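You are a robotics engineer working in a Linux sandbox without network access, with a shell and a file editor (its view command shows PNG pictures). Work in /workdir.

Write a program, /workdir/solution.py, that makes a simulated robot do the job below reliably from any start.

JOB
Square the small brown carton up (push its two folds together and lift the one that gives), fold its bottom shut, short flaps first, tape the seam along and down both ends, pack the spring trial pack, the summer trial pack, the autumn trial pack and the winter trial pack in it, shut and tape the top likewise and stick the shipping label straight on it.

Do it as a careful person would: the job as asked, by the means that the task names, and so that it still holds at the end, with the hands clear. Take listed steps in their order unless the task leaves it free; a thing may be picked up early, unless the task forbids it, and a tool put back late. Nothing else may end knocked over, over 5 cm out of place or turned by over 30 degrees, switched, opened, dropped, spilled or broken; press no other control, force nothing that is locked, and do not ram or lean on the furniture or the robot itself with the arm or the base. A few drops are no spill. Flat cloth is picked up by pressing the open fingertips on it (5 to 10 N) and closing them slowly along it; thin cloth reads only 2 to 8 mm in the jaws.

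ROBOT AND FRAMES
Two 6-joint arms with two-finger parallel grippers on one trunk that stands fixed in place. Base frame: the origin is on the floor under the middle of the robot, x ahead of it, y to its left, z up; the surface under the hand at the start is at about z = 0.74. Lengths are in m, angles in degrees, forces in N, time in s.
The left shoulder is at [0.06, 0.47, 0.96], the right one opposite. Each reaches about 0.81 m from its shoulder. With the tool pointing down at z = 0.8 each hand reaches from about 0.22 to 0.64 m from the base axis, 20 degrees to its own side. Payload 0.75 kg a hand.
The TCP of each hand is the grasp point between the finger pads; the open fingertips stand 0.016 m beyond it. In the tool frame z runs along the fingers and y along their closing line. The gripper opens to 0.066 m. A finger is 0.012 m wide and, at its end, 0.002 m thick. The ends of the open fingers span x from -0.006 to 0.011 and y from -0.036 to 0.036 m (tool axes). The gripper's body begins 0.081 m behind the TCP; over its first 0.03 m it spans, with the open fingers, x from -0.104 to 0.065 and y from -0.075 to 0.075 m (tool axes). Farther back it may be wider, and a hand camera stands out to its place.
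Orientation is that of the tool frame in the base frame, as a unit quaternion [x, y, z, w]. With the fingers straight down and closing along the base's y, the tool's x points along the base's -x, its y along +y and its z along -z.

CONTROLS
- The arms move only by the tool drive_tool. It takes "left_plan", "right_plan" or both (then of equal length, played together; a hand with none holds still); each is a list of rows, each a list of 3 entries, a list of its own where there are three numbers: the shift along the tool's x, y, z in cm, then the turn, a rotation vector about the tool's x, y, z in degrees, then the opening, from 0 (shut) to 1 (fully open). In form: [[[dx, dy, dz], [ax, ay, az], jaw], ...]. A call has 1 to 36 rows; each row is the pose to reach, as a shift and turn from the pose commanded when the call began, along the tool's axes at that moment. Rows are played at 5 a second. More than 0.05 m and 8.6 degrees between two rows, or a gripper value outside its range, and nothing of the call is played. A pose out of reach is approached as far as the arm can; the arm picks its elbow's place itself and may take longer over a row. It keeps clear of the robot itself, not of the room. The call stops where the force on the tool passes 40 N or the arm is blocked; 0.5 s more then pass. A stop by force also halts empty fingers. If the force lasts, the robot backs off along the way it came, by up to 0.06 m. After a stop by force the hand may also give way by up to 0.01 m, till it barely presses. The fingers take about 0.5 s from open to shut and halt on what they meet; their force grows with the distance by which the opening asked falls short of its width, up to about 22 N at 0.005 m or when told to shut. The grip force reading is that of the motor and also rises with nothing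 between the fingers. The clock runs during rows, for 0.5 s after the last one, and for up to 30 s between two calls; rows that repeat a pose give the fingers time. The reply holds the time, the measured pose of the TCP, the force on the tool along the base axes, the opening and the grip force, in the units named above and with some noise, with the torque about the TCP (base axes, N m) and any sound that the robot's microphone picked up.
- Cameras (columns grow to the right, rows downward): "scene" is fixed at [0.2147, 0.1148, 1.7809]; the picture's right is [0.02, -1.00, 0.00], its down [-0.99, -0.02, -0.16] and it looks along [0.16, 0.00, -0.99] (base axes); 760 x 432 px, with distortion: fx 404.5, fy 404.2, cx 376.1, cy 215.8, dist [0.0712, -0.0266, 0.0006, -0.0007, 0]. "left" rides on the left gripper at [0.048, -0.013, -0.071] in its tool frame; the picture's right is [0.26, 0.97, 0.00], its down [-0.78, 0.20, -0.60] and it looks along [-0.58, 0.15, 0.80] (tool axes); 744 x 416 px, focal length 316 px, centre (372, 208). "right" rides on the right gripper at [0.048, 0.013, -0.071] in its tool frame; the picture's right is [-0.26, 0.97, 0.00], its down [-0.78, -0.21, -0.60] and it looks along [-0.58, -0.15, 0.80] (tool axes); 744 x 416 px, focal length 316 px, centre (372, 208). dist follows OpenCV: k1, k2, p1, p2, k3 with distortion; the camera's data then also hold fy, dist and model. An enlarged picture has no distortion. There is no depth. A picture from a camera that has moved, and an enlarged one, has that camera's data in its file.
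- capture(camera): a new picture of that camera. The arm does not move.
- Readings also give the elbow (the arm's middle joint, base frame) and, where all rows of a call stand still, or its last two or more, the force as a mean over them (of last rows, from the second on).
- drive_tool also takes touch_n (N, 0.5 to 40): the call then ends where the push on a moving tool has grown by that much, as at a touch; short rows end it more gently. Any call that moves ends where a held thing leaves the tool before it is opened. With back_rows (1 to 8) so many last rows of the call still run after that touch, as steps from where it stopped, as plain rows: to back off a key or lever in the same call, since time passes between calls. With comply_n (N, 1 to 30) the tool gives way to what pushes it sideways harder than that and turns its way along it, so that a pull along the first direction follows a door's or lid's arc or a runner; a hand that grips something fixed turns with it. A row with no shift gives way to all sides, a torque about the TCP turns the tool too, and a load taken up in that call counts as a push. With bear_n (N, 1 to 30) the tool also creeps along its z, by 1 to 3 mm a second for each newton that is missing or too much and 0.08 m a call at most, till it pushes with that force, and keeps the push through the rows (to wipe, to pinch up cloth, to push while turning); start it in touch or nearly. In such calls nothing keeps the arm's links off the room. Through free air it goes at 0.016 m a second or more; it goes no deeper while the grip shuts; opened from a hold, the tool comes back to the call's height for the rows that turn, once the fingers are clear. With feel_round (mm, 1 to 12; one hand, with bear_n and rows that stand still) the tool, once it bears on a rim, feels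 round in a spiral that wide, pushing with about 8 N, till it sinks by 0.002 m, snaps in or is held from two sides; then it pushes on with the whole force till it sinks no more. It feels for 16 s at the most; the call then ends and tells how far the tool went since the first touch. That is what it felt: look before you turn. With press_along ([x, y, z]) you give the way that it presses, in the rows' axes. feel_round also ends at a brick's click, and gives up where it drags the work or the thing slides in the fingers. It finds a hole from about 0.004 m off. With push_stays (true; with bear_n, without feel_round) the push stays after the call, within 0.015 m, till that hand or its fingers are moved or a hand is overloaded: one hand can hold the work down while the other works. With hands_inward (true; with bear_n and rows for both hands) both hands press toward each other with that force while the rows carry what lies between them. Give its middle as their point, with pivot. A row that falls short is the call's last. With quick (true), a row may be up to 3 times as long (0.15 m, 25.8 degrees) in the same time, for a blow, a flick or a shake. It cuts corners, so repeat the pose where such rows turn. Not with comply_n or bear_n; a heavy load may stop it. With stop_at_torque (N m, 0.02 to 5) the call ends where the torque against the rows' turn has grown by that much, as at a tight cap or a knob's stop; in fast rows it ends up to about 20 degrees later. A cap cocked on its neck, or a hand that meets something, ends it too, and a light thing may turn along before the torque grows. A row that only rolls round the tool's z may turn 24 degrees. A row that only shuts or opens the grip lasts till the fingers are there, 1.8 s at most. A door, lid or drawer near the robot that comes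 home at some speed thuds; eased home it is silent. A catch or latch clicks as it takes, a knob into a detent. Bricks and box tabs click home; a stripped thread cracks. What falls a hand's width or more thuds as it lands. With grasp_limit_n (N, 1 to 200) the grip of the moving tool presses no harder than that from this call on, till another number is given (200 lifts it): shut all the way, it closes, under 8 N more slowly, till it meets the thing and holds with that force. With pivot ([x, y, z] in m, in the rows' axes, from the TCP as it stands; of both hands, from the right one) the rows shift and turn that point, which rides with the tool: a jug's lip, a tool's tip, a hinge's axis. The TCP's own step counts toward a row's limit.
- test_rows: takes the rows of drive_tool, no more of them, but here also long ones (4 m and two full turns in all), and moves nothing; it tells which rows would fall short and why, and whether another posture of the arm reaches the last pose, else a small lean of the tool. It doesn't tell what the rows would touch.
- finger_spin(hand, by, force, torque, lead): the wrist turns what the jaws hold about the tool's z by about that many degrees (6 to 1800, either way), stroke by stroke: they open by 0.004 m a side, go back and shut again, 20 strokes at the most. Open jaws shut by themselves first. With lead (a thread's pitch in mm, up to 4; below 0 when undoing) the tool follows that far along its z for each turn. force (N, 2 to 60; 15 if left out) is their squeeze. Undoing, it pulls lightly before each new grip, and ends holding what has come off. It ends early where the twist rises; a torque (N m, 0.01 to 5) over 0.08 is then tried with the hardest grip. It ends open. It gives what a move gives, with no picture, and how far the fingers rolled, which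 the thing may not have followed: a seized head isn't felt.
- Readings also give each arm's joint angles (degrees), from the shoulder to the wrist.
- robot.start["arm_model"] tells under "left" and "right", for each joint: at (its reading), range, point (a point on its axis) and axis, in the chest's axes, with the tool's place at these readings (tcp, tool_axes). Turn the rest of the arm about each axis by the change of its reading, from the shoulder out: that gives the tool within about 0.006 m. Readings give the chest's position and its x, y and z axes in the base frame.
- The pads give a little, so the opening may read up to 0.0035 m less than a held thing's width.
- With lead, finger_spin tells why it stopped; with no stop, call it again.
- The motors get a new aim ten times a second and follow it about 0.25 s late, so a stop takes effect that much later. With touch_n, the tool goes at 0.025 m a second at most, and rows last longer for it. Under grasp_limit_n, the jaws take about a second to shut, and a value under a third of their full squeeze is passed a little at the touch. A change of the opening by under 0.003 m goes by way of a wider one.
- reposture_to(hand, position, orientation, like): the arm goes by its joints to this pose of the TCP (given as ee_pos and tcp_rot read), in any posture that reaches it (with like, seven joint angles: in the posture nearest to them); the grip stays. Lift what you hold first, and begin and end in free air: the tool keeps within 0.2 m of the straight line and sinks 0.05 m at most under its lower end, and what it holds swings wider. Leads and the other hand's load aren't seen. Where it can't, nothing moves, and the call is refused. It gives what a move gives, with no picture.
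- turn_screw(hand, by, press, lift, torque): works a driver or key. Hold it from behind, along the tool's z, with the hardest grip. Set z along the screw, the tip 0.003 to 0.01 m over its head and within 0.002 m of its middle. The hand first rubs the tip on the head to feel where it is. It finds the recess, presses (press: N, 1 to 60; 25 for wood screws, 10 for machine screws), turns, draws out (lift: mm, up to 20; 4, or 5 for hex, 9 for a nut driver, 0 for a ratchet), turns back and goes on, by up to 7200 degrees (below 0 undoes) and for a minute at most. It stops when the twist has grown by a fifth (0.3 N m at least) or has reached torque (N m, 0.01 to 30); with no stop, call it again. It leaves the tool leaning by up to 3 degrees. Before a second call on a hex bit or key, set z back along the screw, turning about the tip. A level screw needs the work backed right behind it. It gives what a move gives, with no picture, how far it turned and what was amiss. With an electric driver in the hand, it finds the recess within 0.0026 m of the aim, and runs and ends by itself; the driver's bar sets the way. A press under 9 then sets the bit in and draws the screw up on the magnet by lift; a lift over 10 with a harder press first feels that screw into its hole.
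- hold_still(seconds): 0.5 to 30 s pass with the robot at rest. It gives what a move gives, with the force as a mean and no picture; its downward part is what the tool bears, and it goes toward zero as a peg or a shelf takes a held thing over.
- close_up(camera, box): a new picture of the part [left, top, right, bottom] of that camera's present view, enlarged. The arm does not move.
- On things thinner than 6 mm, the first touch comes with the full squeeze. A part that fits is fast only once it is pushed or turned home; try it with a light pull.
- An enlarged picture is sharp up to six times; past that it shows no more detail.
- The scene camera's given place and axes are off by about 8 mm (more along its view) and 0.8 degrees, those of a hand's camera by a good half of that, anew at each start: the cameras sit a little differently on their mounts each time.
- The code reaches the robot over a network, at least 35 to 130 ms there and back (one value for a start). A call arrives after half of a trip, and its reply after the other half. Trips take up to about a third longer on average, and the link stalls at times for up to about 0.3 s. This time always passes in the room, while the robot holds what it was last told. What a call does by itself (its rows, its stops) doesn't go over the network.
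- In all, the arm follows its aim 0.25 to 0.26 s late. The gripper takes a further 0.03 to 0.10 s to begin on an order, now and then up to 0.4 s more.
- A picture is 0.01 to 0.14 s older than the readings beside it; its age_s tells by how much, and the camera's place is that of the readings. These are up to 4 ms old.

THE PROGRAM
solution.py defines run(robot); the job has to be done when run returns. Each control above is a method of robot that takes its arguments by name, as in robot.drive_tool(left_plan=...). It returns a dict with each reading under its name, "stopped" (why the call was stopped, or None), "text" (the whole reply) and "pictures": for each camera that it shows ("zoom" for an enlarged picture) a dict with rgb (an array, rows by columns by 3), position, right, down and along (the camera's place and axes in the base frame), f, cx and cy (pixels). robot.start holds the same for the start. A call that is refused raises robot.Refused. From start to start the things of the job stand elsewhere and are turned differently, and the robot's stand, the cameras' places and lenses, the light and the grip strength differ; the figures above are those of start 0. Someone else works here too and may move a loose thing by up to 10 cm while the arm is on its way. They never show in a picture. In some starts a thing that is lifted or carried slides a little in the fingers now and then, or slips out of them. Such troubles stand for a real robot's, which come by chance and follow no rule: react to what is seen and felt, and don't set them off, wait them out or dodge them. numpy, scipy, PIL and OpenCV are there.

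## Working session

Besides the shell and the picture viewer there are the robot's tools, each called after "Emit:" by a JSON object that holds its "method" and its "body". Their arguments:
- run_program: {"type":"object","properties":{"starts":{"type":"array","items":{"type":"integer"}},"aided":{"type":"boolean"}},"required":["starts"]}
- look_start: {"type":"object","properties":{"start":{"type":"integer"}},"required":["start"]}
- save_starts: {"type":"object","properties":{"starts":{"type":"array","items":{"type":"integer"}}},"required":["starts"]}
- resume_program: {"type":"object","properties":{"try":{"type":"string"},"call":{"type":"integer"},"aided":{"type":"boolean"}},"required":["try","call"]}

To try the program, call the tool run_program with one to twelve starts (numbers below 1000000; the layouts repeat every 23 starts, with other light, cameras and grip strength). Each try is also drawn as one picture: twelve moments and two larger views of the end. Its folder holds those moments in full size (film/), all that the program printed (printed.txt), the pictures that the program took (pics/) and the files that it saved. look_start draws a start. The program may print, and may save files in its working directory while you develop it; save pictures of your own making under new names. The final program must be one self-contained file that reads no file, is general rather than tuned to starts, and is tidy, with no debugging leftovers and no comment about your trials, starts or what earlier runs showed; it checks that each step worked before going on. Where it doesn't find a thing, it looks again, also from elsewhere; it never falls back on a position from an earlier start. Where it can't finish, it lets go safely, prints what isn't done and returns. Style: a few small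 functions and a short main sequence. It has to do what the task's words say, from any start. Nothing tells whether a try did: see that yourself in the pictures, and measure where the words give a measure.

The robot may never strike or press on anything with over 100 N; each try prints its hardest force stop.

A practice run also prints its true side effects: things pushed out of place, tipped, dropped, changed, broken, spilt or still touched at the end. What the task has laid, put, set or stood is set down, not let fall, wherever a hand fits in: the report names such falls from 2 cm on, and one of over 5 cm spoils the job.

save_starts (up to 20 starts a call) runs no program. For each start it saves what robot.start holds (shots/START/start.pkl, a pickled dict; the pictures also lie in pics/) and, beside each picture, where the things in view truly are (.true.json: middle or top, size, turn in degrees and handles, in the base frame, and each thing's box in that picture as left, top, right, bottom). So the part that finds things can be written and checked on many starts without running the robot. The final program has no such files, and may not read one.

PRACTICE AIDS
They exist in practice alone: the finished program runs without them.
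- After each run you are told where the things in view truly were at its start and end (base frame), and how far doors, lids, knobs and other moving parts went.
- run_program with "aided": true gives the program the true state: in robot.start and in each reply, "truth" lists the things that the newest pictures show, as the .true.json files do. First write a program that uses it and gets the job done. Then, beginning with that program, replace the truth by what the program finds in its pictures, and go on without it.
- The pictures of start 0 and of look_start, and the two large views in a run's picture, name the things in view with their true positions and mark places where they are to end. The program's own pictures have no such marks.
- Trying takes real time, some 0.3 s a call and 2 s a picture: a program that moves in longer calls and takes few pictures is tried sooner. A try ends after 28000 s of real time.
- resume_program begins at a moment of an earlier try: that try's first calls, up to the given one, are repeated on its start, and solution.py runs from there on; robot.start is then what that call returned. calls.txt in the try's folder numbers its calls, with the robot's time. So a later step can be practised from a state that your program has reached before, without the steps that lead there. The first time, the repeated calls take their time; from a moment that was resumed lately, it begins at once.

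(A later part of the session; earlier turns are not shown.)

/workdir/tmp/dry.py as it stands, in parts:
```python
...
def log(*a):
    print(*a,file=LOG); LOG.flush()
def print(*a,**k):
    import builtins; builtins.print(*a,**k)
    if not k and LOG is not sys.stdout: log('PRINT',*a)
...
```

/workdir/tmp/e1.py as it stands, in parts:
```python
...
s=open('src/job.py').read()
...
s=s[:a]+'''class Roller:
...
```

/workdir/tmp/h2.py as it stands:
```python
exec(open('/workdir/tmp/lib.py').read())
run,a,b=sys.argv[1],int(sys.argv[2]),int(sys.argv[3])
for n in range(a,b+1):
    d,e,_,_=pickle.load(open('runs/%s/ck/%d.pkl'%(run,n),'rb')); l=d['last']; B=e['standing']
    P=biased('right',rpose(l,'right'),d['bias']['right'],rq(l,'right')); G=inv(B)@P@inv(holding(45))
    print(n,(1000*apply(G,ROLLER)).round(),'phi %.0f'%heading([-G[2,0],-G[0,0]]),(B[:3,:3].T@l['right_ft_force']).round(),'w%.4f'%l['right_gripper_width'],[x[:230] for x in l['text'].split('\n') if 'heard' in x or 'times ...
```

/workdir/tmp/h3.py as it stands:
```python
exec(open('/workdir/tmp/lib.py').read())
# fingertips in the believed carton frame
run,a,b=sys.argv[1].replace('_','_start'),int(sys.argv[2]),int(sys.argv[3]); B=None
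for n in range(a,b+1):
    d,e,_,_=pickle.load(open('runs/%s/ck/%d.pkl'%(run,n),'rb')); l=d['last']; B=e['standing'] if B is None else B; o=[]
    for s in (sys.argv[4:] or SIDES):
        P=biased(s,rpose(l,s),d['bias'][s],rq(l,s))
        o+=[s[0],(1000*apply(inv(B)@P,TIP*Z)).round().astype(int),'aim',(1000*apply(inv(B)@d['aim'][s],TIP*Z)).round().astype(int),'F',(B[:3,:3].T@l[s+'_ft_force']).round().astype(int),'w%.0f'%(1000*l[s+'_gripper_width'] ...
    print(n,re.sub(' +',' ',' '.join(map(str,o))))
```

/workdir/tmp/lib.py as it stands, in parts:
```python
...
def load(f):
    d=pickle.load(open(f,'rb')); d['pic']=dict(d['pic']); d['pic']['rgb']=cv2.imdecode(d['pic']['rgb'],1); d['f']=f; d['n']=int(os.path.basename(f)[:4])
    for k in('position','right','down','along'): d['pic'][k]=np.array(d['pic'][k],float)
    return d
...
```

```bash
cd /workdir; ls runs/095_start232 runs/095_start232/film; python3 tmp/h2.py 095_start232 626 650; python3 tmp/h2.py 095_start232 366 383; cat tmp/lib.py
```

```text
runs/095_start232:
calls.txt
ck
data
film
film.png
log.txt
pics
printed.txt
solution.py

runs/095_start232/film:
00_0s.png
01_80s.png
02_137s.png
03_200s.png
04_283s.png
05_457s.png
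06_555s.png
07_749s.png
08_820s.png
09_978s.png
10_1112s.png
11_1186s.png
626 [-109.    5.   21.] phi -28 [ 3. -3. -4.] w0.0222 []
627 [-135.    7.    4.] phi -60 [ 5. -5. -4.] w0.0222 []
628 [-135.    7.  -15.] phi -60 [-0.  1. -3.] w0.0222 []
629 [-135.    8.  -19.] phi -60 [-0.  1. -2.] w0.0222 []
630 [-135.    8.  -19.] phi -60 [-0.  1. -2.] w0.0222 []
631 [-110.   10.  -27.] phi -58 [-15.   4.  -5.] w0.0234 ['heard: rip']
632 [-109.   10.  -27.] phi -58 [-14.   5.  -6.] w0.0235 []
633 [-109.   10.  -29.] phi -58 [-11.   3.  -4.] w0.0235 []
634 [-108.    8.  -32.] phi -57 [-12.   2.  -3.] w0.0235 ['heard: snap, rip']
635 [-107.    8.  -37.] phi -57 [-9. -0. -0.] w0.0235 []
636 [-107.    8.  -50.] phi -57 [-9.  0. -1.] w0.0235 ['heard: rip']
637 [-104.    9.  -55.] phi -57 [-11.   1.  -3.] w0.0240 []
638 [-104.    9.  -55.] phi -57 [-12.   3.  -7.] w0.0240 ['heard: snap']
639 [-95.   6. -42.] phi -58 [-8. -1. -8.] w0.0243 ['heard: rip, snap']
640 [-95.   7. -20.] phi -58 [-8. -0. -8.] w0.0243 ['heard: rip, snap, rip']
641 [-95.   9.  -5.] phi -58 [-8.  0. -8.] w0.0243 []
642 [-95.   9.   7.] phi -58 [-8.  1. -8.] w0.0243 ['heard: rip']
643 [-95.   9.  18.] phi -58 [-9.  1. -7.] w0.0243 []
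644 [-94.   9.  19.] phi -57 [-11.   2.  -7.] w0.0244 []
645 [-93.   8.  19.] phi -58 [-14.   4.  -4.] w0.0246 []
646 [-93.   8.  12.] phi -57 [-10.   0.  -2.] w0.0247 []
647 [-92.   8.   1.] phi -57 [-9. -0. -1.] w0.0247 ['heard: rip']
648 [-92.   8.   1.] phi -57 [-9. -0. -1.] w0.0247 ['heard: rip']
649 [-143.   10.   -1.] phi -60 [ 4. -5. -3.] w0.0240 []
650 [-154.    6.   45.] phi -45 [-2.  0. -6.] w0.0230 []
366 [-103.   10.   16.] phi -9 [ 3. -3.  1.] w0.0218 ['heard: rip']
367 [-120.    8.   30.] phi -28 [ 3. -4. -6.] w0.0218 []
368 [-148.   11.    8.] phi -59 [ 3. -3. -4.] w0.0218 []
369 [-147.   11.  -12.] phi -59 [-1. -0. -2.] w0.0218 []
370 [-147.   11.  -12.] phi -59 [-1. -0. -2.] w0.0218 []
371 [-113.   14.  -18.] phi -59 [-13.   5.  -4.] w0.0232 ['heard: rip']
372 [-113.   14.  -17.] phi -59 [-12.   6.  -5.] w0.0232 []
373 [-111.   13.  -17.] phi -59 [-12.   6.  -6.] w0.0232 []
374 [-108.   10.  -22.] phi -59 [-11.   5.  -5.] w0.0232 ['heard: rip']
375 [-108.    9.  -27.] phi -59 [-12.   4.  -4.] w0.0232 []
376 [-108.   10.  -33.] phi -58 [-9.  2. -3.] w0.0232 []
377 [-108.   10.  -37.] phi -58 [-11.   3.  -4.] w0.0232 []
378 [-108.   11.  -37.] phi -58 [-6. -1. -7.] w0.0232 []
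379 [-108.   12.  -26.] phi -58 [-7.  0. -8.] w0.0232 []
380 [-107.   12.  -10.] phi -58 [-7.  1. -8.] w0.0232 ['heard: rip']
381 [-107.   12.  -10.] phi -58 [-7.  1. -8.] w0.0232 ['heard: rip']
382 [-152.   13.   -9.] phi -60 [ 6. -4. -5.] w0.0229 []
383 [-167.   13.   58.] phi -45 [-1.  2. -7.] w0.0222 []
import sys,os,glob,pickle,json
os.chdir('/workdir')
exec(''.join(open('src/%s.py'%n).read() for n in ('core','things','rig','eye','job') if os.path.exists('src/%s.py'%n)))
np.set_printoptions(precision=4, suppress=True, linewidth=200)
def log(*a): print(*a)
def load(f):
    d=pickle.load(open(f,'rb')); d['pic']=dict(d['pic']); d['pic']['rgb']=cv2.imdecode(d['pic']['rgb'],1); d['f']=f; d['n']=int(os.path.basename(f)[:4])
    for k in('position','right','down','along'): d['pic'][k]=np.array(d['pic'][k],float)
    return d
def files(run,pat='*'): return sorted(glob.glob('runs/%s/data/*%s*.pkl'%(run,pat)))
def proj(pic,P,E=np.eye(4)):
    """E: correction applied to the points (true base -> the camera's nominal world)"""
    d=apply(E,P)-pic['position']
    x=d@pic['right']/(d@pic['along']); y=d@pic['down']/(d@pic['along'])
    if 'dist' in pic:
        k1,k2,p1,p2,k3=pic['dist']; r2=x*x+y*y; s=1+k1*r2+k2*r2*r2+k3*r2**3
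        x,y=x*s+2*p1*x*y+p2*(r2+2*x*x),y*s+p1*(r2+2*y*y)+2*p2*x*y
    return np.stack([pic['cx']+pic['f']*x,pic['cy']+pic.get('fy',pic['f'])*y],-1)
def rpose(last,s):
    T=shift(last[s+'_ee_pos']); T[:3,:3]=Rotation.from_quat(last[s+'_tcp_rot']).as_matrix(); return T
def rq(last,s): return np.delete(np.array(last[s+'_joint angles'],float),2)
CUBE=np.array([[a,b,c] for a in(-.5,.5) for b in(-.5,.5) for c in(-.5,.5)])
def corr(v,c): return shift(c)@twist(v)@shift(-c)
def truecam(run,verbose=False):
    fn='runs/%s/truecam.npy'%run
    if os.path.exists(fn) and not verbose: return np.load(fn)
    obs=[]; k=run.split('start')[1]
    pic=json.load(open('shots/%s/pics/000_scene.json'%k))
    for a in('position','right','down','along'): pic[a]=np.array(pic[a],float)
    for t in json.load(open('shots/%s/pics/000_scene.true.json'%k))['things']:
        if 'box' in t and len(t.get('size',''))==3 and t.get('tilt',0)<=2 and t['name'] not in('red tape gun','leaflet'):
            obs.append((pic,apply(place(*t['centre'][:2],t['yaw'],t['centre'][2]),CUBE*t['size']),np.array(t['box'],float),t['name']))
    c=obs[0][0]['position']
    def res(v):
        E=corr(v,c); r=[]
        for pic,P,b,n in obs:
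            uv=proj(pic,P,E); e=(np.r_[uv.min(0),uv.max(0)]-b)/pic['f']*1000*np.linalg.norm(P[0]-c)
            e[(b<=1)|(b>=np.array([757,429,757,429]))]=0; r.append(e)
        return np.r_[np.concatenate(r),v[:3]/0.008,v[3:]/0.6]
    s=least_squares(res,np.zeros(6),loss='cauchy',f_scale=1.5,x_scale=[.01,.01,.01,1,1,1])
    if verbose: print(run,len(obs),s.x,'med',np.median(np.abs(s.fun)).round(2),'shift at table',(1000*(apply(corr(s.x,c),[0.38,0,0.85])-[0.38,0,0.85])).round(1),'cam',c)
    if verbose>1: print(np.c_[s.fun[:-6].reshape(-1,4).round(1)],[o[3] for o in obs])
    np.save(fn,corr(s.x,c)); return corr(s.x,c)
def montage(ims,cols,w=400,fn='tmp/a.png'):
    ims=[cv2.resize(i,(w,int(w*ims[0].shape[0]/ims[0].shape[1])),interpolation=cv2.INTER_AREA) for i in ims]
    while len(ims)%cols: ims.append(ims[0]*0)
    cv2.imwrite(fn,np.vstack([np.hstack(ims[i:i+cols]) for i in range(0,len(ims),cols)])[...,::-1])
def shot(k):
    d=pickle.load(open('shots/%s/start.pkl'%k,'rb')); pic=dict(d['pictures']['scene'])
    for a in('position','right','down','along'): pic[a]=np.array(pic[a],float)
    T={t['name'].replace('small brown carton','C').strip():t for t in json.load(open('shots/%s/pics/000_scene.true.json'%k))['things']}
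    return d,pic,T
SHOTS=sorted(int(os.path.basename(p)) for p in glob.glob('shots/*'))
def calibrated(run):
    fn='runs/%s/cal.pkl'%run
    if os.path.exists(fn): return pickle.load(open(fn,'rb'))
    O=[]
    for f in files(run,'calleft')+files(run,'calright'):
        d=load(f); s=d['tag'][3:]; T=rpose(d['last'],s); v=View(d['pic'],tint=(0,1)); o=v.camera[:3,3]
        if np.linalg.norm(np.cross(unit(T[:3,3]-o),T[:3,2]))<0.5: continue
        p,sc=v.wedge(apply(T,finger_shape(0)),0.035); p=p+v.project(apply(T,TIP*Z))
        if sc>0.62: O.append((s,rq(d['last'],s),T,v,p))
    def res(x):
        E=inv(corr(x[:6],o)); r=[(v.project(apply(E@biased(s,T,x[6:12] if s=='left' else x[12:],q),TIP*Z))-p)/v.scale(T[:3,3])*2000 for s,q,T,v,p in O]
        return np.r_[np.ravel(r),x[:3]/0.007,x[3:6]/0.55,x[6:]/np.tile([.85,.3,.4,1.5,1.3,1.5],2)]
    s=least_squares(res,np.zeros(18),loss='soft_l1',x_scale=np.r_[[.01]*3,[1]*15]); print(run,len(O),'rms',np.sqrt(np.mean(s.fun[:-18]**2)).round(2),'max',np.abs(s.fun[:-18]).max().round(1),(s.x[:3]*1000).round(0),s.x[3:].round(1))
    E=corr(s.x[:6],o); r=(E,{'left':s.x[6:12],'right':s.x[12:]},View(load(files(run,'cal0')[0])['pic'],E).table_colour()); pickle.dump(r,open(fn,'wb')); return r
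def getview(run,d):
    E,b,tint=calibrated(run); v=View(d['pic'],E,tint)
    for s in SIDES: v.hide(bulk(s,rq(d['last'],s))); v.hide([[*apply(rpose(d['last'],s),[0,y*d['last'][s+'_gripper_width'],z]),r] for y in(-.5,.5) for z,r in((0,0.02),(-0.035,0.03))])
    return v,tint
def draw(v,parts,txt='',votes=None):
    im=v.rgb.copy() if votes is None else cv2.cvtColor(np.uint8(127+127*np.clip(votes,-1,1)),cv2.COLOR_GRAY2RGB)
    for p in v.project(parts): cv2.polylines(im,[cv2.convexHull(np.int32(p*16))],True,(255,0,255),1,cv2.LINE_AA,4)
    cv2.putText(im,txt,(4,24),0,.8,(255,255,0),2); return im
RUNS=[r[5:] for r in sorted(glob.glob('runs/086_*'))]
class Off(Eye):
    def __init__(s,views,tint): s.views=list(views); s.tint=tint; s.packed=set()
    def view(s,points=None,margin=0): return s.views[0] if points is None else s.views[-1]
    def hand_view(s,side): return s.views[-1]
def twall(t):
    for k in('C left wall','C right wall'):
        if k in t: return t[k]['now']
    if 'C back wall' in t: return 180-t['C back wall']['now']
def tC(t):
    if 'C' in t: c=t['C']; return place(*c['centre'][:2],c['yaw'])
    c=t['C inside']; return place(*c['top'][:2],c['yaw'])@shift(0,0.045,0)
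def tB(t):
    if 'C' in t:
        c=t['C']; up=c['centre'][2]>0.83; a=twall(t) or 90
        return place(c['centre'][0],c['centre'][1],c['yaw'],0.917 if up else 0.845)@shift(0.075*cosd(a),0.0768*sind(a) if up else -0.0768*sind(a),0)
    t=t['C inside']; return place(t['top'][0],t['top'][1],t['yaw'],0.917 if t['top'][2]>0.88 else 0.845)
def tflaps(d):
    up=tB(d['now'])[2,3]>0.88; w='bottom' if up else 'top'
    return [round(d['truth'].get('C %s %s flap'%(n,w),{}).get('now',0)) for n in ('front' if up else 'back','right','back' if up else 'front','left')]
def getview(d):
    """the View as the program had it"""
    e=d['eye']; cam=d['camera']
    if cam=='scene':
        v=View(d['pic'],e['error'],e['tints']['scene'])
        for s in SIDES:
            T=biased(s,rpose(d['last'],s),d['bias'][s],rq(d['last'],s))
            v.hide(bulk(s,rq(d['last'],s))); v.hide([[*apply(T,[0,y*d['last'][s+'_gripper_width'],z]),0.02-z/3] for y in(-.5,.5) for z in(0,-0.035)])
    else:
        R=rpose(d['last'],cam); v=View(d['pic'],biased(cam,R,d['bias'][cam],rq(d['last'],cam))@inv(R),e['tints'].get(cam)); v.hidden[:]=1
    return v
```

```bash
cd /workdir; grep -n -A14 "== 8" runs/095_start252/log.txt | cut -c1-170 | head -40; python3 tmp/h3.py 095_252 219 230; echo; grep -n -A8 "== 8" runs/095_start232/log.txt | cut -c1-170 | head -12; python3 tmp/h3.py 095_232 227 240
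```

```text
79:== 8 taping the bottom call 212 t 390.3
80-  box #213 folded 0.387 -0.003 -90 f[40 38] true [40, 37, 86, 86] w90 t88 err (7 -1 -0.5) m0.95 0.8s
81-  box #215 folded 0.387 -0.002 -90 f[38 38] true [40, 37, 86, 86] w90 t88 err (7 0 -0.2) m0.96 0.7s
82-  box #222 folded 0.409 -0.125 -43 f[38 37] true [38, 37, 86, 86] w90 t90 err (9 -3 -0.3) m0.94 0.9s
83-  box #224 folded 0.406 -0.122 -44 f[38 39] true [38, 37, 86, 86] w90 t90 err (7 1 -0.7) m0.91 0.8s
84-    pressed #229 0.397 -0.128 -41 [90, 45, 90, 90] [ 5  3 15] [ 1 -4 16] 
85-  box #234 shut 0.400 -0.135 -35 f[52 87] true [52, 40, 90, 88] w88 t90 err (10 0 0.6) m0.90 1.0s
86-PRINT tape seam: the long flaps are not pressed flat
87-  box #241 folded 0.403 -0.134 -35 f[54 40] true [52, 39, 89, 88] w88 t90 err (10 -3 -0.3) m0.96 0.9s
88-  box #243 folded 0.402 -0.133 -35 f[85 40] true [52, 39, 89, 88] w88 t90 err (8 -2 -0.1) m0.96 0.7s
89-  box #250 folded 0.413 -0.117 -41 f[54 40] true [52, 39, 89, 88] w88 t90 err (9 -2 -0.4) m0.95 0.7s
90-  box #252 folded 0.411 -0.115 -42 f[56 42] true [52, 39, 89, 88] w88 t90 err (7 -0 -0.8) m0.92 0.8s
91-    pressed #256 0.393 -0.123 -35 [90, 40, 90, 90] [ 0  7 16] [ 0 -5 17] 
92-  box #261 shut 0.393 -0.141 -24 f[91 85] true [53, 90, 90, 90] w87 t90 err (8 1 0.5) m0.95 0.8s
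93-  gun #263 0.586 -0.483 16 err (11 -3 0.8) m0.94 1.4s
219 l [ 16 -68 -65] aim [ 16 -72 -51] F [ 6 2 -1] w66 r [202 137 -49] aim [205 139 -51] F [ 1 -7 1] w65
220 l [ 14 -69 32] aim [ 16 -72 49] F [ 1 1 -2] w66 r [203 138 34] aim [205 139 49] F [ 0 0 -3] w65
221 l [-427 -117 99] aim [-432 -119 103] F [1 2 1] w66 r [ 427 -115 103] aim [ 428 -115 103] F [0 1 3] w65
222 l [-427 -117 99] aim [-432 -119 103] F [1 2 1] w66 r [ 427 -115 103] aim [ 428 -115 103] F [0 1 3] w65
223 l [ 40 8 105] aim [ 42 9 110] F [-5 -3 -1] w0 r [182 8 110] aim [180 10 110] F [ 2 -4 -2] w0
224 l [ 40 8 105] aim [ 42 9 110] F [-5 -3 -1] w0 r [182 8 110] aim [180 10 110] F [ 2 -4 -2] w0
225 l [40 8 61] aim [39 7 60] F [ 1 -1 0] w0 r [179 8 65] aim [177 7 60] F [-1 1 1] w0
226 l [38 22 15] aim [47 -1 2] F [-4 3 9] w0 r [169 16 12] aim [169 15 2] F [ 2 -2 8] w0
227 l [32 28 9] aim [45 -2 -8] F [-4 5 13] w0 r [170 15 5] aim [171 13 -4] F [ 2 -1 9] w0
228 l [33 28 8] aim [ 44 -3 -12] F [-3 5 15] w0 r [170 15 4] aim [172 12 -9] F [ 3 1 16] w0
229 l [33 28 8] aim [ 44 -3 -12] F [-3 5 15] w0 r [170 15 4] aim [172 12 -9] F [ 3 1 16] w0
230 l [68 -5 11] aim [ 75 -27 -2] F [-3 3 10] w66 r [170 15 4] aim [172 12 -9] F [ 2 1 14] w0

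77:== 8 taping the bottom call 215 t 390.9
78-  box #216 folded 0.349 -0.016 -89 f[46 38] true [39, 40, 88, 88] w88 t90 err (2 3 1.2) m0.94 0.7s
79-  box #218 folded 0.349 -0.015 -89 f[45 40] true [39, 40, 88, 88] w88 t90 err (2 3 1.2) m0.95 0.8s
80-  box #225 folded 0.379 -0.115 -41 f[81 87] true [39, 39, 88, 88] w88 t90 err (6 1 0.4) m0.93 0.6s
81-  box #227 folded 0.380 -0.114 -41 f[80 87] true [39, 39, 88, 88] w88 t90 err (7 2 -0.5) m0.93 0.7s
82-    pressed #232 0.367 -0.122 -40 [90, 42, 90, 90] [ 4  3 16] [ 0 -3 16] 
83-  box #237 shut 0.363 -0.122 -36 f[88 90] true [80, 90, 90, 90] w87 t90 err (3 4 -0.6) m0.94 1.0s
84-  gun #239 0.454 -0.459 11 err (6 3 1.2) m0.96 1.2s
85-  stays 0.86 [0.0002 0.0081 2.7349]
227 l [-70 47 107] aim [-65 47 110] F [-5 2 -1] w0 r [ 31 -54 111] aim [ 31 -52 110] F [ 0 -5 -2] w0
228 l [-66 48 65] aim [-65 50 60] F [0 1 2] w0 r [ 32 -50 66] aim [ 30 -50 60] F [0 2 2] w0
229 l [-57 62 17] aim [-65 39 2] F [0 5 9] w0 r [ 31 -38 12] aim [ 30 -39 2] F [ 1 -2 7] w0
230 l [-56 66 9] aim [-67 40 -7] F [ 0 4 11] w0 r [ 31 -40 6] aim [ 30 -41 -4] F [ 1 -1 7] w0
231 l [-56 65 9] aim [-69 41 -14] F [ 1 5 16] w0 r [ 31 -40 4] aim [ 30 -43 -10] F [ 2 -3 16] w0
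232 l [-56 65 9] aim [-69 41 -14] F [ 1 5 16] w0 r [ 31 -40 4] aim [ 30 -43 -10] F [ 2 -3 16] w0
233 l [-57 17 11] aim [-65 0 -2] F [-4 3 12] w66 r [ 31 -40 4] aim [ 30 -43 -10] F [ 1 -1 12] w0
234 l [-57 17 11] aim [-67 1 -10] F [-4 3 17] w66 r [ 32 -40 3] aim [ 30 -43 -10] F [ 1 -2 13] w0
235 l [-57 14 11] aim [-67 1 -10] F [-2 2 15] w66 r [ 28 -41 82] aim [ 30 -40 90] F [ 0 1 -3] w0
236 l [-57 14 11] aim [-67 1 -10] F [-1 2 15] w66 r [ 128 -308 104] aim [ 127 -310 103] F [2 1 3] w66
237 l [-57 14 11] aim [-67 1 -10] F [-1 2 15] w66 r [ 128 -308 104] aim [ 127 -310 103] F [2 1 3] w66
238 l [-57 14 11] aim [-67 1 -10] F [-1 2 15] w66 r [ 128 -308 104] aim [ 127 -310 103] F [2 1 3] w66
239 l [-57 14 11] aim [-67 1 -10] F [-1 2 15] w66 r [ 128 -308 104] aim [ 127 -310 103] F [2 1 3] w66
240 l [-57 14 11] aim [-67 1 -10] F [-1 2 14] w66 r [ 262 -276 -80] aim [ 262 -277 -80] F [0 0 1] w66
```

```bash
cd /workdir; for r in 095_start237 095_start241 094_start1 089_start10 095_start239; do echo "### $r"; grep -n -B4 -A12 -E "tape gun has slipped|out of reach" runs/$r/log.txt | grep -vE "RIP|box #" | cut -c1-230 | head -40; done; grep -l "slipped out" runs/*/log.txt; grep -h "slipped out" runs/*/log.txt | sort | uniq -c
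```

```text
### 095_start237
250-  gun #755 0.448 -0.459 12 err (-10 -2 0.4) m0.95 1.1s
251-  stays 0.85 [0.0038 0.0053 0.4676]
252-    grasp [-0.0092 -0.0008  0.0007] 0.0217
253-  #765 drive_tool: stopped in row 8 (right hand): the held thing left the tool; the commanded pose is now the | 
254:PRINT tape seam: the tape gun has slipped out of the fingers
255:GAVE UP taping the top the tape gun has slipped out of the fingers
### 095_start241
110-    down #302 0.379 -0.121 -39 [90, 90, 90, 90] [ 0  0 18] [-6  5 -7] roller [-0.128 -0.004 -0.038] phi -52 read [-0.1   -0.001 -0.017]
111-  LIMIT right -99.0 [0.1745 0.0627 1.1671] [ 97.  45.  28. -60. 103.  14.]
112:  #304 drive_tool:  | right hand out of reach, approached as far as the arm can: row 8 (row 8: the arm is stretched; short by 0.008 m and 1.0 degrees) / heard: snap
113-  LIMIT right -99.0 [0.1745 0.0628 1.1663] [ 96.  48.  19. -56. 104.  10.]
114:  #305 drive_tool:  | right hand out of reach, approached as far as the arm can: row 1 (row 1: the arm is stretched; short by 0.012 m and 1.0 degrees)
115-  LIMIT right -99.0 [0.2195 0.0227 1.218 ] [ 88.  31.  27. -40. 100.  15.]
116:PRINT tape seam: a pose is out of reach
119-    pressed #328 0.380 -0.121 -39 [90, 90, 90, 90] [-2  6 16] [-1 -3 18] 
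121-  gun #335 0.449 -0.488 17 err (-8 -8 0.4) m0.96 1.3s
122-  stays 0.95 [ 0.0061  0.0012 -0.337 ]
123-    grasp [-0.0087 -0.0029  0.0011] 0.0219
124-  held_gun #347 moved [ -1.   8. -31.] [0.2 9.7 2.5] err [ 6.  1. -4.] m0.90 0.7s
--
234-  gun #720 0.454 -0.487 19 err (-8 -8 0.2) m0.94 1.0s
235-  stays 0.96 [ 0.0054  0.0005 -0.359 ]
236-    grasp [-0.0094 -0.0035  0.0007] 0.0216
237-  #731 drive_tool: stopped in row 17 (right hand): the held thing left the tool; the commanded pose is now th | heard: thud
238:PRINT tape seam: the tape gun has slipped out of the fingers
239:GAVE UP taping the top the tape gun has slipped out of the fingers
### 094_start1
65-  gun #216 0.624 -0.474 24 err (-4 -7 0.8) m0.95 1.2s
66-  stays 0.96 [ 0.0023 -0.0017 -0.4169]
67-    grasp [-0.0103 -0.0032 -0.0035] 0.0218
68-  #227 drive_tool: stopped in row 8 (right hand): the held thing left the tool; the commanded pose is now the | 
69:CRASH Slipped('the tape gun has slipped out of the fingers') play:332 < <genexpr>:293 < move:293 < go:296 < take_gun:1462 < x3:1835 < <lambda>:1852 < guarded:1824
### 089_start10
100-  gun #294 0.461 -0.405 22 err (-3 -2 0.1) m0.95 2.7s
101-  stays 0.97 [ 0.0049  0.0013 -0.4002]
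102-    grasp [-0.0081 -0.0019 -0.002 ] 0.0217
103-  #303 drive_tool: stopped in row 8 (right hand): the held thing left the tool; the commanded pose is now the | 
104:PRINT tape seam: the tape gun has slipped out of the fingers
109-    pressed #325 0.376 -0.117 -42 [90, 90, 90, 90] [-2  6 16] [ 0 -3 17] 
111-  gun #334 0.449 -0.446 35 err (-4 2 0.7) m0.95 1.9s
112-  stays 0.96 [ 0.0031 -0.0041 -0.8712]
113-    grasp [-0.0012 -0.0034 -0.0009] 0.0221
114-  #346 drive_tool: stopped in row 11 (right hand): the held thing left the tool; the commanded pose is now th | heard: thud
115:PRINT tape seam: the tape gun has slipped out of the fingers
116:GAVE UP taping the bottom the tape gun has slipped out of the fingers
### 095_start239
90-  stays 0.92 [ 0.0038 -0.001   0.1899]
91-    grasp [-0.002  -0.0006  0.0011] 0.0218
92-  held_gun #274 moved [ -7.   1. -34.] [ 0.  16.1  0.2] err [ 3. -6.  5.] m0.71 0.6s
93-  LIMIT right -99.0 [ 0.6184 -0.2539  1.0495] [  9.  42.  28.  41.  93. -32.]
94:  #275 drive_tool:  | right hand out of reach, approached as far as the arm can: row 4 (row 4: the arm is stretched; short by 0.005 m and 1.0 degrees)
95-  LIMIT right -99.0 [ 0.6106 -0.2523  1.0656] [  9.  51.  16.  41. 100. -26.]
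96-  LIMIT right -99.0 [ 0.6179 -0.2533  1.0496] [  9.  51.  16.  41. 100. -26.]
97:  #276 drive_tool:  | right hand out of reach, approached as far as the arm can: row 1 (row 1: the arm is stretched; short by 0.008 m and 4.0 degrees)
98-  #279 drive_tool: stopped in row 3 (right hand): the force on the tool passed its limit at 40 N (the reading | 
99-PRINT tape seam: stopped in row 3 (right hand): the force on the tool passed its limit at 40 N (the readings are from after the stop); the commanded pose is now the measured one
100-  LIMIT right -99.0 [ 0.6079 -0.2729  1.03  ] [  8.  52.  25.  37.  98. -31.]
101:  #283 drive_tool:  | right hand out of reach, approached as far as the arm can: row 2 (row 2: the arm is stretched; short by 0.009 m and 0.0 degrees)
102-  LIMIT right -99.0 [ 0.6083 -0.2731  1.0301] [  8.  56.  14.  38. 103. -27.]
103:  #284 drive_tool:  | right hand out of reach, approached as far as the arm can: row 1 (row 1: the arm is stretched; short by 0.007 m and 1.0 degrees)
110-    pressed #312 0.375 -0.124 -43 [90, 90, 90, 90] [ 0  4 16] [ 1 -3 18] 
112-  NOT SEEN gun #327 match 0.45
113-PRINT tape seam: the tape gun is not seen
runs/078_start11/log.txt
runs/081_start11/log.txt
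runs/089_start10/log.txt
runs/094_start1/log.txt
runs/095_start237/log.txt
runs/095_start241/log.txt
runs/095_start247/log.txt
      1 CRASH Slipped('the tape gun has slipped out of the fingers') play:332 < <genexpr>:293 < move:293 < go:296 < take_gun:1462 < x3:1835 < <lambda>:1852 < guarded:1824
      2 GAVE UP taping the bottom the tape gun has slipped out of the fingers
      2 GAVE UP taping the top the tape gun has slipped out of the fingers
      2 PRINT set aside: the summer pack has slipped out of the fingers
      1 PRINT set aside: the winter pack has slipped out of the fingers
      5 PRINT tape seam: the tape gun has slipped out of the fingers
```

```bash
cd /workdir; cat > tmp/gr.py <<'E'
import re,glob
for f in sorted(glob.glob('runs/09[0-5]*/log.txt')+glob.glob('runs/089*/log.txt')):
    L=open(f).read().split('\n')
    for i,l in enumerate(L):
        if l.startswith('    grasp'):
            g=[x for x in L[max(0,i-5):i] if x.startswith('  gun #')]; s=[x for x in L[max(0,i-3):i] if x.startswith('  stays')]
            nx=[x for x in L[i+1:i+4] if 'held' in x]
            print(f[5:-8].replace('start',''),re.sub(' +',' ',' | '.join([g[-1][6:-10] if g else '',s[-1][12:] if s else '',l[10:],(nx[0][11:70] if nx else '')])))
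E
python3 tmp/gr.py
```

```text
089_1 #237 0.623 -0.473 24 err (-5 -7 1.0) | [ 0.0035 -0.0018 -0.8895] | [-0.0077 -0.0015 -0.001 ] 0.0218 | 
089_1 #327 0.628 -0.470 25 err (-4 -7 0.7) | [ 0.0031 -0. -0.351 ] | [-0.0091 -0.0015 -0.0006] 0.0219 | 
089_1 #427 0.640 -0.463 26 err (-4 -6 0.6) | [ 0.0017 -0.001 -0.4099] | [-0.0089 -0.0012 -0.002 ] 0.022 | 
089_10 #294 0.461 -0.405 22 err (-3 -2 0.1) | [ 0.0049 0.0013 -0.4002] | [-0.0081 -0.0019 -0.002 ] 0.0217 | e_tool: stopped in row 8 (right hand): the held thing left 
089_10 #334 0.449 -0.446 35 err (-4 2 0.7) | [ 0.0031 -0.0041 -0.8712] | [-0.0012 -0.0034 -0.0009] 0.0221 | e_tool: stopped in row 11 (right hand): the held thing left
090_1 #49 0.623 -0.474 24 err (-5 -7 0.8) | | #58 handle [-29. -1. -29.] droop 41.5 side -10.7 w 0.0220 z 0.769 | 
090_1 #76 0.625 -0.474 24 err (-5 -8 0.4) | | #83 handle [-33. -0. -30.] droop 42.3 side -11.3 w 0.0218 z 0.769 | 
090_1 #110 0.625 -0.473 26 err (-4 -7 0.7) | | #117 handle [-33. 0. -29.] droop 42.1 side -11.5 w 0.0220 z 0.769 | 
090_1 #135 0.625 -0.473 26 err (-4 -7 0.2) | | #142 handle [-34. 1. -29.] droop 42.2 side -11.2 w 0.0217 z 0.769 | 
090_10 #51 0.456 -0.402 24 err (-3 -1 0.6) | | #58 handle [-31. -1. -32.] droop 41.4 side -9.3 w 0.0217 z 0.769 | 
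090_10 #78 0.453 -0.396 24 err (-3 0 1.1) | | #85 handle [-33. -2. -31.] droop 41.5 side -8.9 w 0.0216 z 0.769 | 
090_10 #114 0.456 -0.392 25 err (-3 -0 0.7) | | #121 handle [-32. -2. -31.] droop 41.9 side -8.2 w 0.0219 z 0.769 | 
090_10 #141 0.454 -0.388 25 err (-5 -1 0.9) | | #147 handle [-33. -1. -27.] droop 41.4 side -9.3 w 0.0216 z 0.769 | 
090_11 #51 0.440 -0.489 17 err (-10 -2 0.8) | | #58 handle [-27. -4. -27.] droop 41.8 side -8.9 w 0.0220 z 0.769 | 
090_11 #78 0.438 -0.485 18 err (-10 -3 0.7) | | #85 handle [-27. -5. -27.] droop 41.8 side -8.2 w 0.0218 z 0.769 | 
090_11 #114 0.438 -0.479 20 err (-10 -3 0.5) | | #121 handle [-25. -4. -25.] droop 41.7 side -8.4 w 0.0222 z 0.769 | 
090_11 #141 0.443 -0.476 21 err (-9 -4 0.5) | | #148 handle [-27. -3. -28.] droop 41.8 side -8.9 w 0.0216 z 0.769 | 
090_4 #51 0.525 -0.441 -11 err (-4 -4 1.8) | | #58 handle [-40. 3. -35.] droop 42.3 side -10.1 w 0.0217 z 0.769 | 
090_4 #78 0.517 -0.470 -26 err (-3 -4 1.9) | | #85 handle [-39. 4. -33.] droop 41.9 side -11.9 w 0.0220 z 0.769 | 
090_4 #103 0.471 -0.481 -30 err (-3 -6 0.7) | | #110 handle [-41. 3. -38.] droop 42.1 side -9.3 w 0.0218 z 0.769 | 
090_4 #130 0.450 -0.508 -46 err (-3 -6 1.0) | | #137 handle [-41. 6. -36.] droop 42.1 side -12.1 w 0.0221 z 0.769 | 
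091_1 #237 0.623 -0.473 24 err (-5 -7 1.0) | [ 0.0034 -0.0016 -0.8696] | [-0.0069 -0.0017 0.0011] 0.0218 | 
092_1 #303 0.623 -0.473 24 err (-5 -7 1.0) | [ 0.0036 -0.0028 -0.9152] | [-0.0065 -0.0017 0.0009] 0.0217 | 
093_1 #304 0.623 -0.473 24 err (-5 -7 1.0) | [ 0.0034 -0.0011 -0.6202] | [-0.0071 -0.0013 0.0011] 0.0219 | 
094_1 #216 0.624 -0.474 24 err (-4 -7 0.8) | [ 0.0023 -0.0017 -0.4169] | [-0.0103 -0.0032 -0.0035] 0.0218 | e_tool: stopped in row 8 (right hand): the held thing left 
094_16 #216 0.482 -0.503 10 err (0 0 1.2) | [-0.0023 -0.0009 0.8198] | [-0.0033 -0.0008 -0.0025] 0.0217 | 10. 1. -16.] [0.3 6.7 0.3]
094_21 #219 0.478 -0.421 10 err (-6 4 0.8) | [0.0023 0.0096 0.2969] | [-0.0089 0.0038 -0.0035] 0.0221 | 4. -2. -17.] [0.7 7.6 0.2]
095_232 #239 0.454 -0.459 11 err (6 3 1.2) | [0.0002 0.0081 2.7349] | [ 0.0064 0.001 -0.0006] 0.022 | #252 moved [0. 2. 6.] [-0. -0.8 0.5] err [ 4. 2. -1.] m0
095_232 #313 0.450 -0.452 15 err (6 3 1.4) | [0.0008 0.0076 2.5311] | [ 0.008 0.0011 -0.0004] 0.0219 | #326 moved [ 1. 6. 10.] [-0. -2.5 1.7] err [ 5. 1. -4.]
095_232 #568 0.455 -0.451 15 err (5 3 1.0) | [0.0012 0.008 2.534 ] | [0.0075 0.0003 0.0002] 0.0219 | #580 moved [1. 5. 8.] [-0. -1.8 1.7] err [ 5. -0. -3.] m0
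095_234 #235 0.531 -0.436 -12 err (2 2 1.5) | [0.0029 0.0066 1.5093] | [-0.0049 0.0065 -0.0008] 0.0217 | #251 moved [-0. -2. 4.] [ 0. -0. -0.6] err [ 2. -2. 6.]
095_235 #247 0.500 -0.458 15 err (3 4 1.4) | [0.004 0.0041 0.4916] | [0.0051 0.0018 0.0008] 0.0215 | #258 moved [2. 9. 6.] [-0. -1.7 2.9] err [ 7. 1. -6.] m0
095_235 #504 0.501 -0.457 16 err (2 5 1.9) | [ 0.004 0.0042 -0.0169] | [0.0035 0.0019 0.0004] 0.0215 | #517 moved [ 1. 6. -8.] [0.1 3.2 1.9] err [ 6. -1. -1.] m0
095_236 #250 0.500 -0.426 -1 err (3 -2 0.5) | [-0.0047 0.0076 0.7948] | [ 0.0009 -0.0014 0. ] 0.0217 | #263 moved [ -1. 4. -22.] [0.1 8. 1.3] err [-3. -2. 4.]
095_236 #324 0.488 -0.393 20 err (1 -0 0.9) | [-0.0004 0.0067 0.6562] | [ 0.0018 -0.0015 0.0002] 0.0219 | #337 moved [ -1. 6. -21.] [0.1 7.9 1.9] err [-0. -2. 2.]
095_237 #235 0.437 -0.463 11 err (-11 -2 0.9) | [0.0047 0.0055 0.4519] | [-0.009 -0.0007 -0.0001] 0.0216 | #247 moved [ 0. 5. 14.] [-0.1 -4.2 1.4] err [ 5. -3. -1.]
095_237 #509 0.440 -0.462 11 err (-11 -3 0.4) | [0.0043 0.0063 0.7491] | [-0.0094 0.0005 0.0006] 0.0217 | #523 moved [ 1. 6. 14.] [-0.1 -3.8 1.7] err [ 7. 1. -2.]
095_237 #632 0.445 -0.461 12 err (-10 -2 0.9) | [0.004 0.0061 0.6593] | [-0.01 -0.0008 0.0002] 0.0217 | #644 moved [1. 3. 2.] [-0. -0.1 1. ] err [ 6. -2. -1.] m0
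095_237 #755 0.448 -0.459 12 err (-10 -2 0.4) | [0.0038 0.0053 0.4676] | [-0.0092 -0.0008 0.0007] 0.0217 | e_tool: stopped in row 8 (right hand): the held thing left 
095_239 #262 0.550 -0.436 9 err (-5 4 1.1) | [ 0.0038 -0.001 0.1899] | [-0.002 -0.0006 0.0011] 0.0218 | #274 moved [ -7. 1. -34.] [ 0. 16.1 0.2] err [ 3. -6. 
095_241 #237 0.442 -0.495 16 err (-9 -7 0.3) | [ 0.0058 0.001 -0.269 ] | [-0.0088 -0.0039 0.0002] 0.0216 | #249 moved [ -1. 7. -29.] [0.2 9.4 2.2] err [ 5. -1. -3.]
095_241 #335 0.449 -0.488 17 err (-8 -8 0.4) | [ 0.0061 0.0012 -0.337 ] | [-0.0087 -0.0029 0.0011] 0.0219 | #347 moved [ -1. 8. -31.] [0.2 9.7 2.5] err [ 6. 1. -4.]
095_241 #589 0.452 -0.487 18 err (-8 -8 0.1) | [ 0.0058 0.0006 -0.4233] | [-0.009 -0.004 0.0004] 0.0217 | #601 moved [ -1. 7. -28.] [0.2 9.3 2.2] err [ 5. -2. -3.]
095_241 #655 0.451 -0.487 19 err (-8 -7 0.9) | [ 0.0065 0.0008 -0.2129] | [-0.0092 -0.0033 0.0007] 0.0217 | #667 moved [ -1. 6. -29.] [0.2 9.3 2. ] err [ 4. -2. -2.]
095_241 #720 0.454 -0.487 19 err (-8 -8 0.2) | [ 0.0054 0.0005 -0.359 ] | [-0.0094 -0.0035 0.0007] 0.0216 | e_tool: stopped in row 17 (right hand): the held thing left
095_247 #255 0.501 -0.454 11 err (3 8 1.1) | [ 0.0026 -0.0047 0.2985] | [ 0.0044 -0.0011 0. ] 0.0218 | #267 moved [1. 4. 4.] [-0. -0.4 1.3] err [ 3. -1. 1.] m0
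095_252 #263 0.586 -0.483 16 err (11 -3 0.8) | [0.007 0.0057 1.1 ] | [ 0.0117 -0.0049 0.0009] 0.0216 | 
```

```bash
cd /workdir; cat > tmp/gd.py <<'E'
exec(open('/workdir/tmp/lib.py').read())
for run,ns in (('095_start237',[243,244,245,246,763,764,765,766]),('095_start241',[245,246,247,248,728,729,730,731]),('089_start10',[301,302,303,343,344,345,346]),('094_start1',[225,226,227]),('095_start239',[270,271,272,273]),('095_start232',[248,249,250,251])):
    print(run)
    for n in ns:
        try: d,e,_,t=pickle.load(open('runs/%s/ck/%d.pkl'%(run,n),'rb'))
        except Exception as x: print(n,'none'); continue
        l=d['last']; g=t['red tape gun']
        print(' ',n,'t%.1f'%l['clock'],np.round(l['right_ee_pos'],3),'F',l['right_ft_force'],'M',l['right_moment'],'w',l['right_gripper_width'],'g',l['right_finger_force'],[x[:150] for x in l['text'].split('\n') if 'heard' in x or 'stopped' in x])
E
python3 tmp/gd.py; cat runs/095_start237/calls.txt | sed -n '760,770p' | cut -c1-200
```

```text
095_start237
  243 t436.1 [ 0.361 -0.496  0.763] F [-2.4, -0.7, 1.7] M [0.2, 0.0, 0.16] w 0.0216 g 29.2 []
  244 t438.0 [ 0.356 -0.499  0.814] F [2.9, -1.8, -8.5] M [-0.1, 0.17, 0.01] w 0.0216 g 28.9 []
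  245 t440.2 [ 0.364 -0.504  0.955] F [1.0, 0.4, -7.4] M [-0.18, 0.17, -0.07] w 0.0216 g 28.7 []
  246 t446.8 [ 0.567 -0.263  1.13 ] F [-6.8, -0.7, -7.6] M [0.14, -0.01, -0.09] w 0.0216 g 28.9 []
  763 t1269.4 [ 0.373 -0.495  0.763] F [-2.0, 0.6, -0.1] M [-0.12, -0.3, -0.11] w 0.0217 g 28.4 []
  764 t1271.3 [ 0.369 -0.499  0.814] F [3.4, -1.4, -8.0] M [-0.1, 0.17, 0.01] w 0.0217 g 29.0 []
  765 t1273.5 [ 0.378 -0.502  0.936] F [0.8, -0.3, 2.0] M [0.03, 0.05, 0.07] w 0.0 g 21.1 ['stopped in row 8 (right hand): the held thing left the tool; the commanded pose is now the measured one']
  766 t1274.6 [ 0.377 -0.501  0.933] F [-0.2, -0.3, -0.6] M [0.09, 0.02, 0.02] w 0.0157 g 0.1 []
095_start241
  245 t443.7 [ 0.372 -0.543  0.764] F [-1.4, -0.1, -0.2] M [0.16, -0.04, 0.19] w 0.0216 g 23.8 []
  246 t445.6 [ 0.369 -0.544  0.817] F [2.6, -1.5, -6.4] M [-0.09, 0.12, 0.03] w 0.0218 g 23.8 []
  247 t447.8 [ 0.375 -0.542  0.958] F [1.8, 0.1, -7.1] M [-0.18, 0.17, -0.13] w 0.0218 g 24.1 []
  248 t454.1 [ 0.554 -0.275  1.138] F [-6.8, -1.2, -6.9] M [0.04, -0.02, -0.09] w 0.0218 g 23.8 []
  728 t1218.0 [ 0.386 -0.54   0.765] F [-2.7, 0.4, 1.1] M [0.19, -0.15, 0.03] w 0.0216 g 23.9 []
  729 t1220.0 [ 0.382 -0.54   0.815] F [2.1, -0.8, -8.4] M [-0.07, 0.13, 0.01] w 0.0217 g 23.8 []
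  730 t1222.2 [ 0.388 -0.539  0.958] F [0.8, -0.1, -6.6] M [-0.22, 0.17, -0.1] w 0.0217 g 24.0 []
  731 t1226.2 [ 0.505 -0.428  1.029] F [4.0, -0.8, 0.6] M [0.02, 0.13, 0.11] w 0.0 g 16.7 ['heard: thud', 'stopped in row 17 (right hand): the held thing left the tool; the commanded pose is now the measured one']
089_start10
  301 t560.1 [ 0.408 -0.484  0.776] F [-1.1, 0.8, 1.2] M [-0.14, 0.2, -0.09] w 0.0217 g 32.8 []
  302 t562.3 [ 0.405 -0.474  0.829] F [3.3, -0.8, -8.2] M [-0.13, 0.18, 0.02] w 0.0217 g 32.6 []
  303 t564.4 [ 0.403 -0.466  0.929] F [0.3, -1.3, 1.8] M [0.03, 0.03, 0.11] w 0.0 g 23.3 ['stopped in row 8 (right hand): the held thing left the tool; the commanded pose is now the measured one']
  343 t637.6 [ 0.412 -0.533  0.778] F [-1.7, 0.5, 3.4] M [0.12, 0.11, 0.02] w 0.0221 g 32.5 []
  344 t639.6 [ 0.407 -0.527  0.831] F [3.7, -1.4, -7.8] M [-0.28, 0.2, -0.08] w 0.0217 g 32.6 []
  345 t641.8 [ 0.399 -0.515  0.97 ] F [0.2, -1.0, -6.6] M [-0.25, 0.12, -0.11] w 0.0217 g 33.3 []
  346 t644.6 [ 0.48  -0.462  1.039] F [4.6, -0.6, -0.1] M [0.0, 0.02, 0.08] w 0.0 g 25.5 ['heard: thud', 'stopped in row 11 (right hand): the held thing left the tool; the commanded pose is now the measured one']
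094_start1
  225 t428.2 [ 0.557 -0.531  0.761] F [-3.3, 1.0, 2.5] M [0.03, -0.3, -0.15] w 0.0218 g 33.1 []
  226 t430.1 [ 0.555 -0.53   0.802] F [3.9, -1.3, -7.6] M [-0.29, 0.2, -0.07] w 0.0218 g 33.3 []
227 none
095_start239
  270 t484.0 [ 0.478 -0.481  0.768] F [-1.4, -1.1, 3.1] M [0.06, 0.1, 0.08] w 0.0218 g 32.7 []
  271 t486.0 [ 0.471 -0.479  0.812] F [3.3, -1.4, -8.4] M [-0.09, 0.19, 0.06] w 0.0218 g 33.2 []
  272 t488.1 [ 0.456 -0.475  0.949] F [1.6, 0.5, -6.6] M [-0.2, 0.22, -0.02] w 0.0218 g 32.7 []
  273 t494.7 [ 0.58  -0.252  1.133] F [-7.1, -0.9, -7.1] M [0.05, -0.01, -0.02] w 0.0218 g 33.1 []
095_start232
  248 t444.0 [ 0.382 -0.504  0.77 ] F [-5.0, 0.6, 4.8] M [-0.19, -0.35, -0.18] w 0.022 g 32.9 []
  249 t445.9 [ 0.376 -0.501  0.82 ] F [1.6, -0.9, -7.2] M [-0.08, 0.13, 0.0] w 0.0218 g 33.0 []
  250 t447.9 [ 0.372 -0.496  0.951] F [0.7, -0.4, -8.2] M [-0.19, 0.16, -0.11] w 0.0218 g 33.0 []
  251 t454.3 [ 0.555 -0.268  1.128] F [-5.9, -0.8, -7.9] M [0.01, -0.1, -0.05] w 0.0218 g 33.1 []
760 1267.4 s drive_tool
761 1268.2 s drive_tool
762 1269.4 s drive_tool
763 1269.5 s close_up
764 1271.3 s drive_tool
765 1273.5 s drive_tool
766 1274.6 s drive_tool
767 1276.2 s drive_tool
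768 1279.0 s drive_tool
769 1280.8 s reposture_to
770 1283.1 s reposture_to
```

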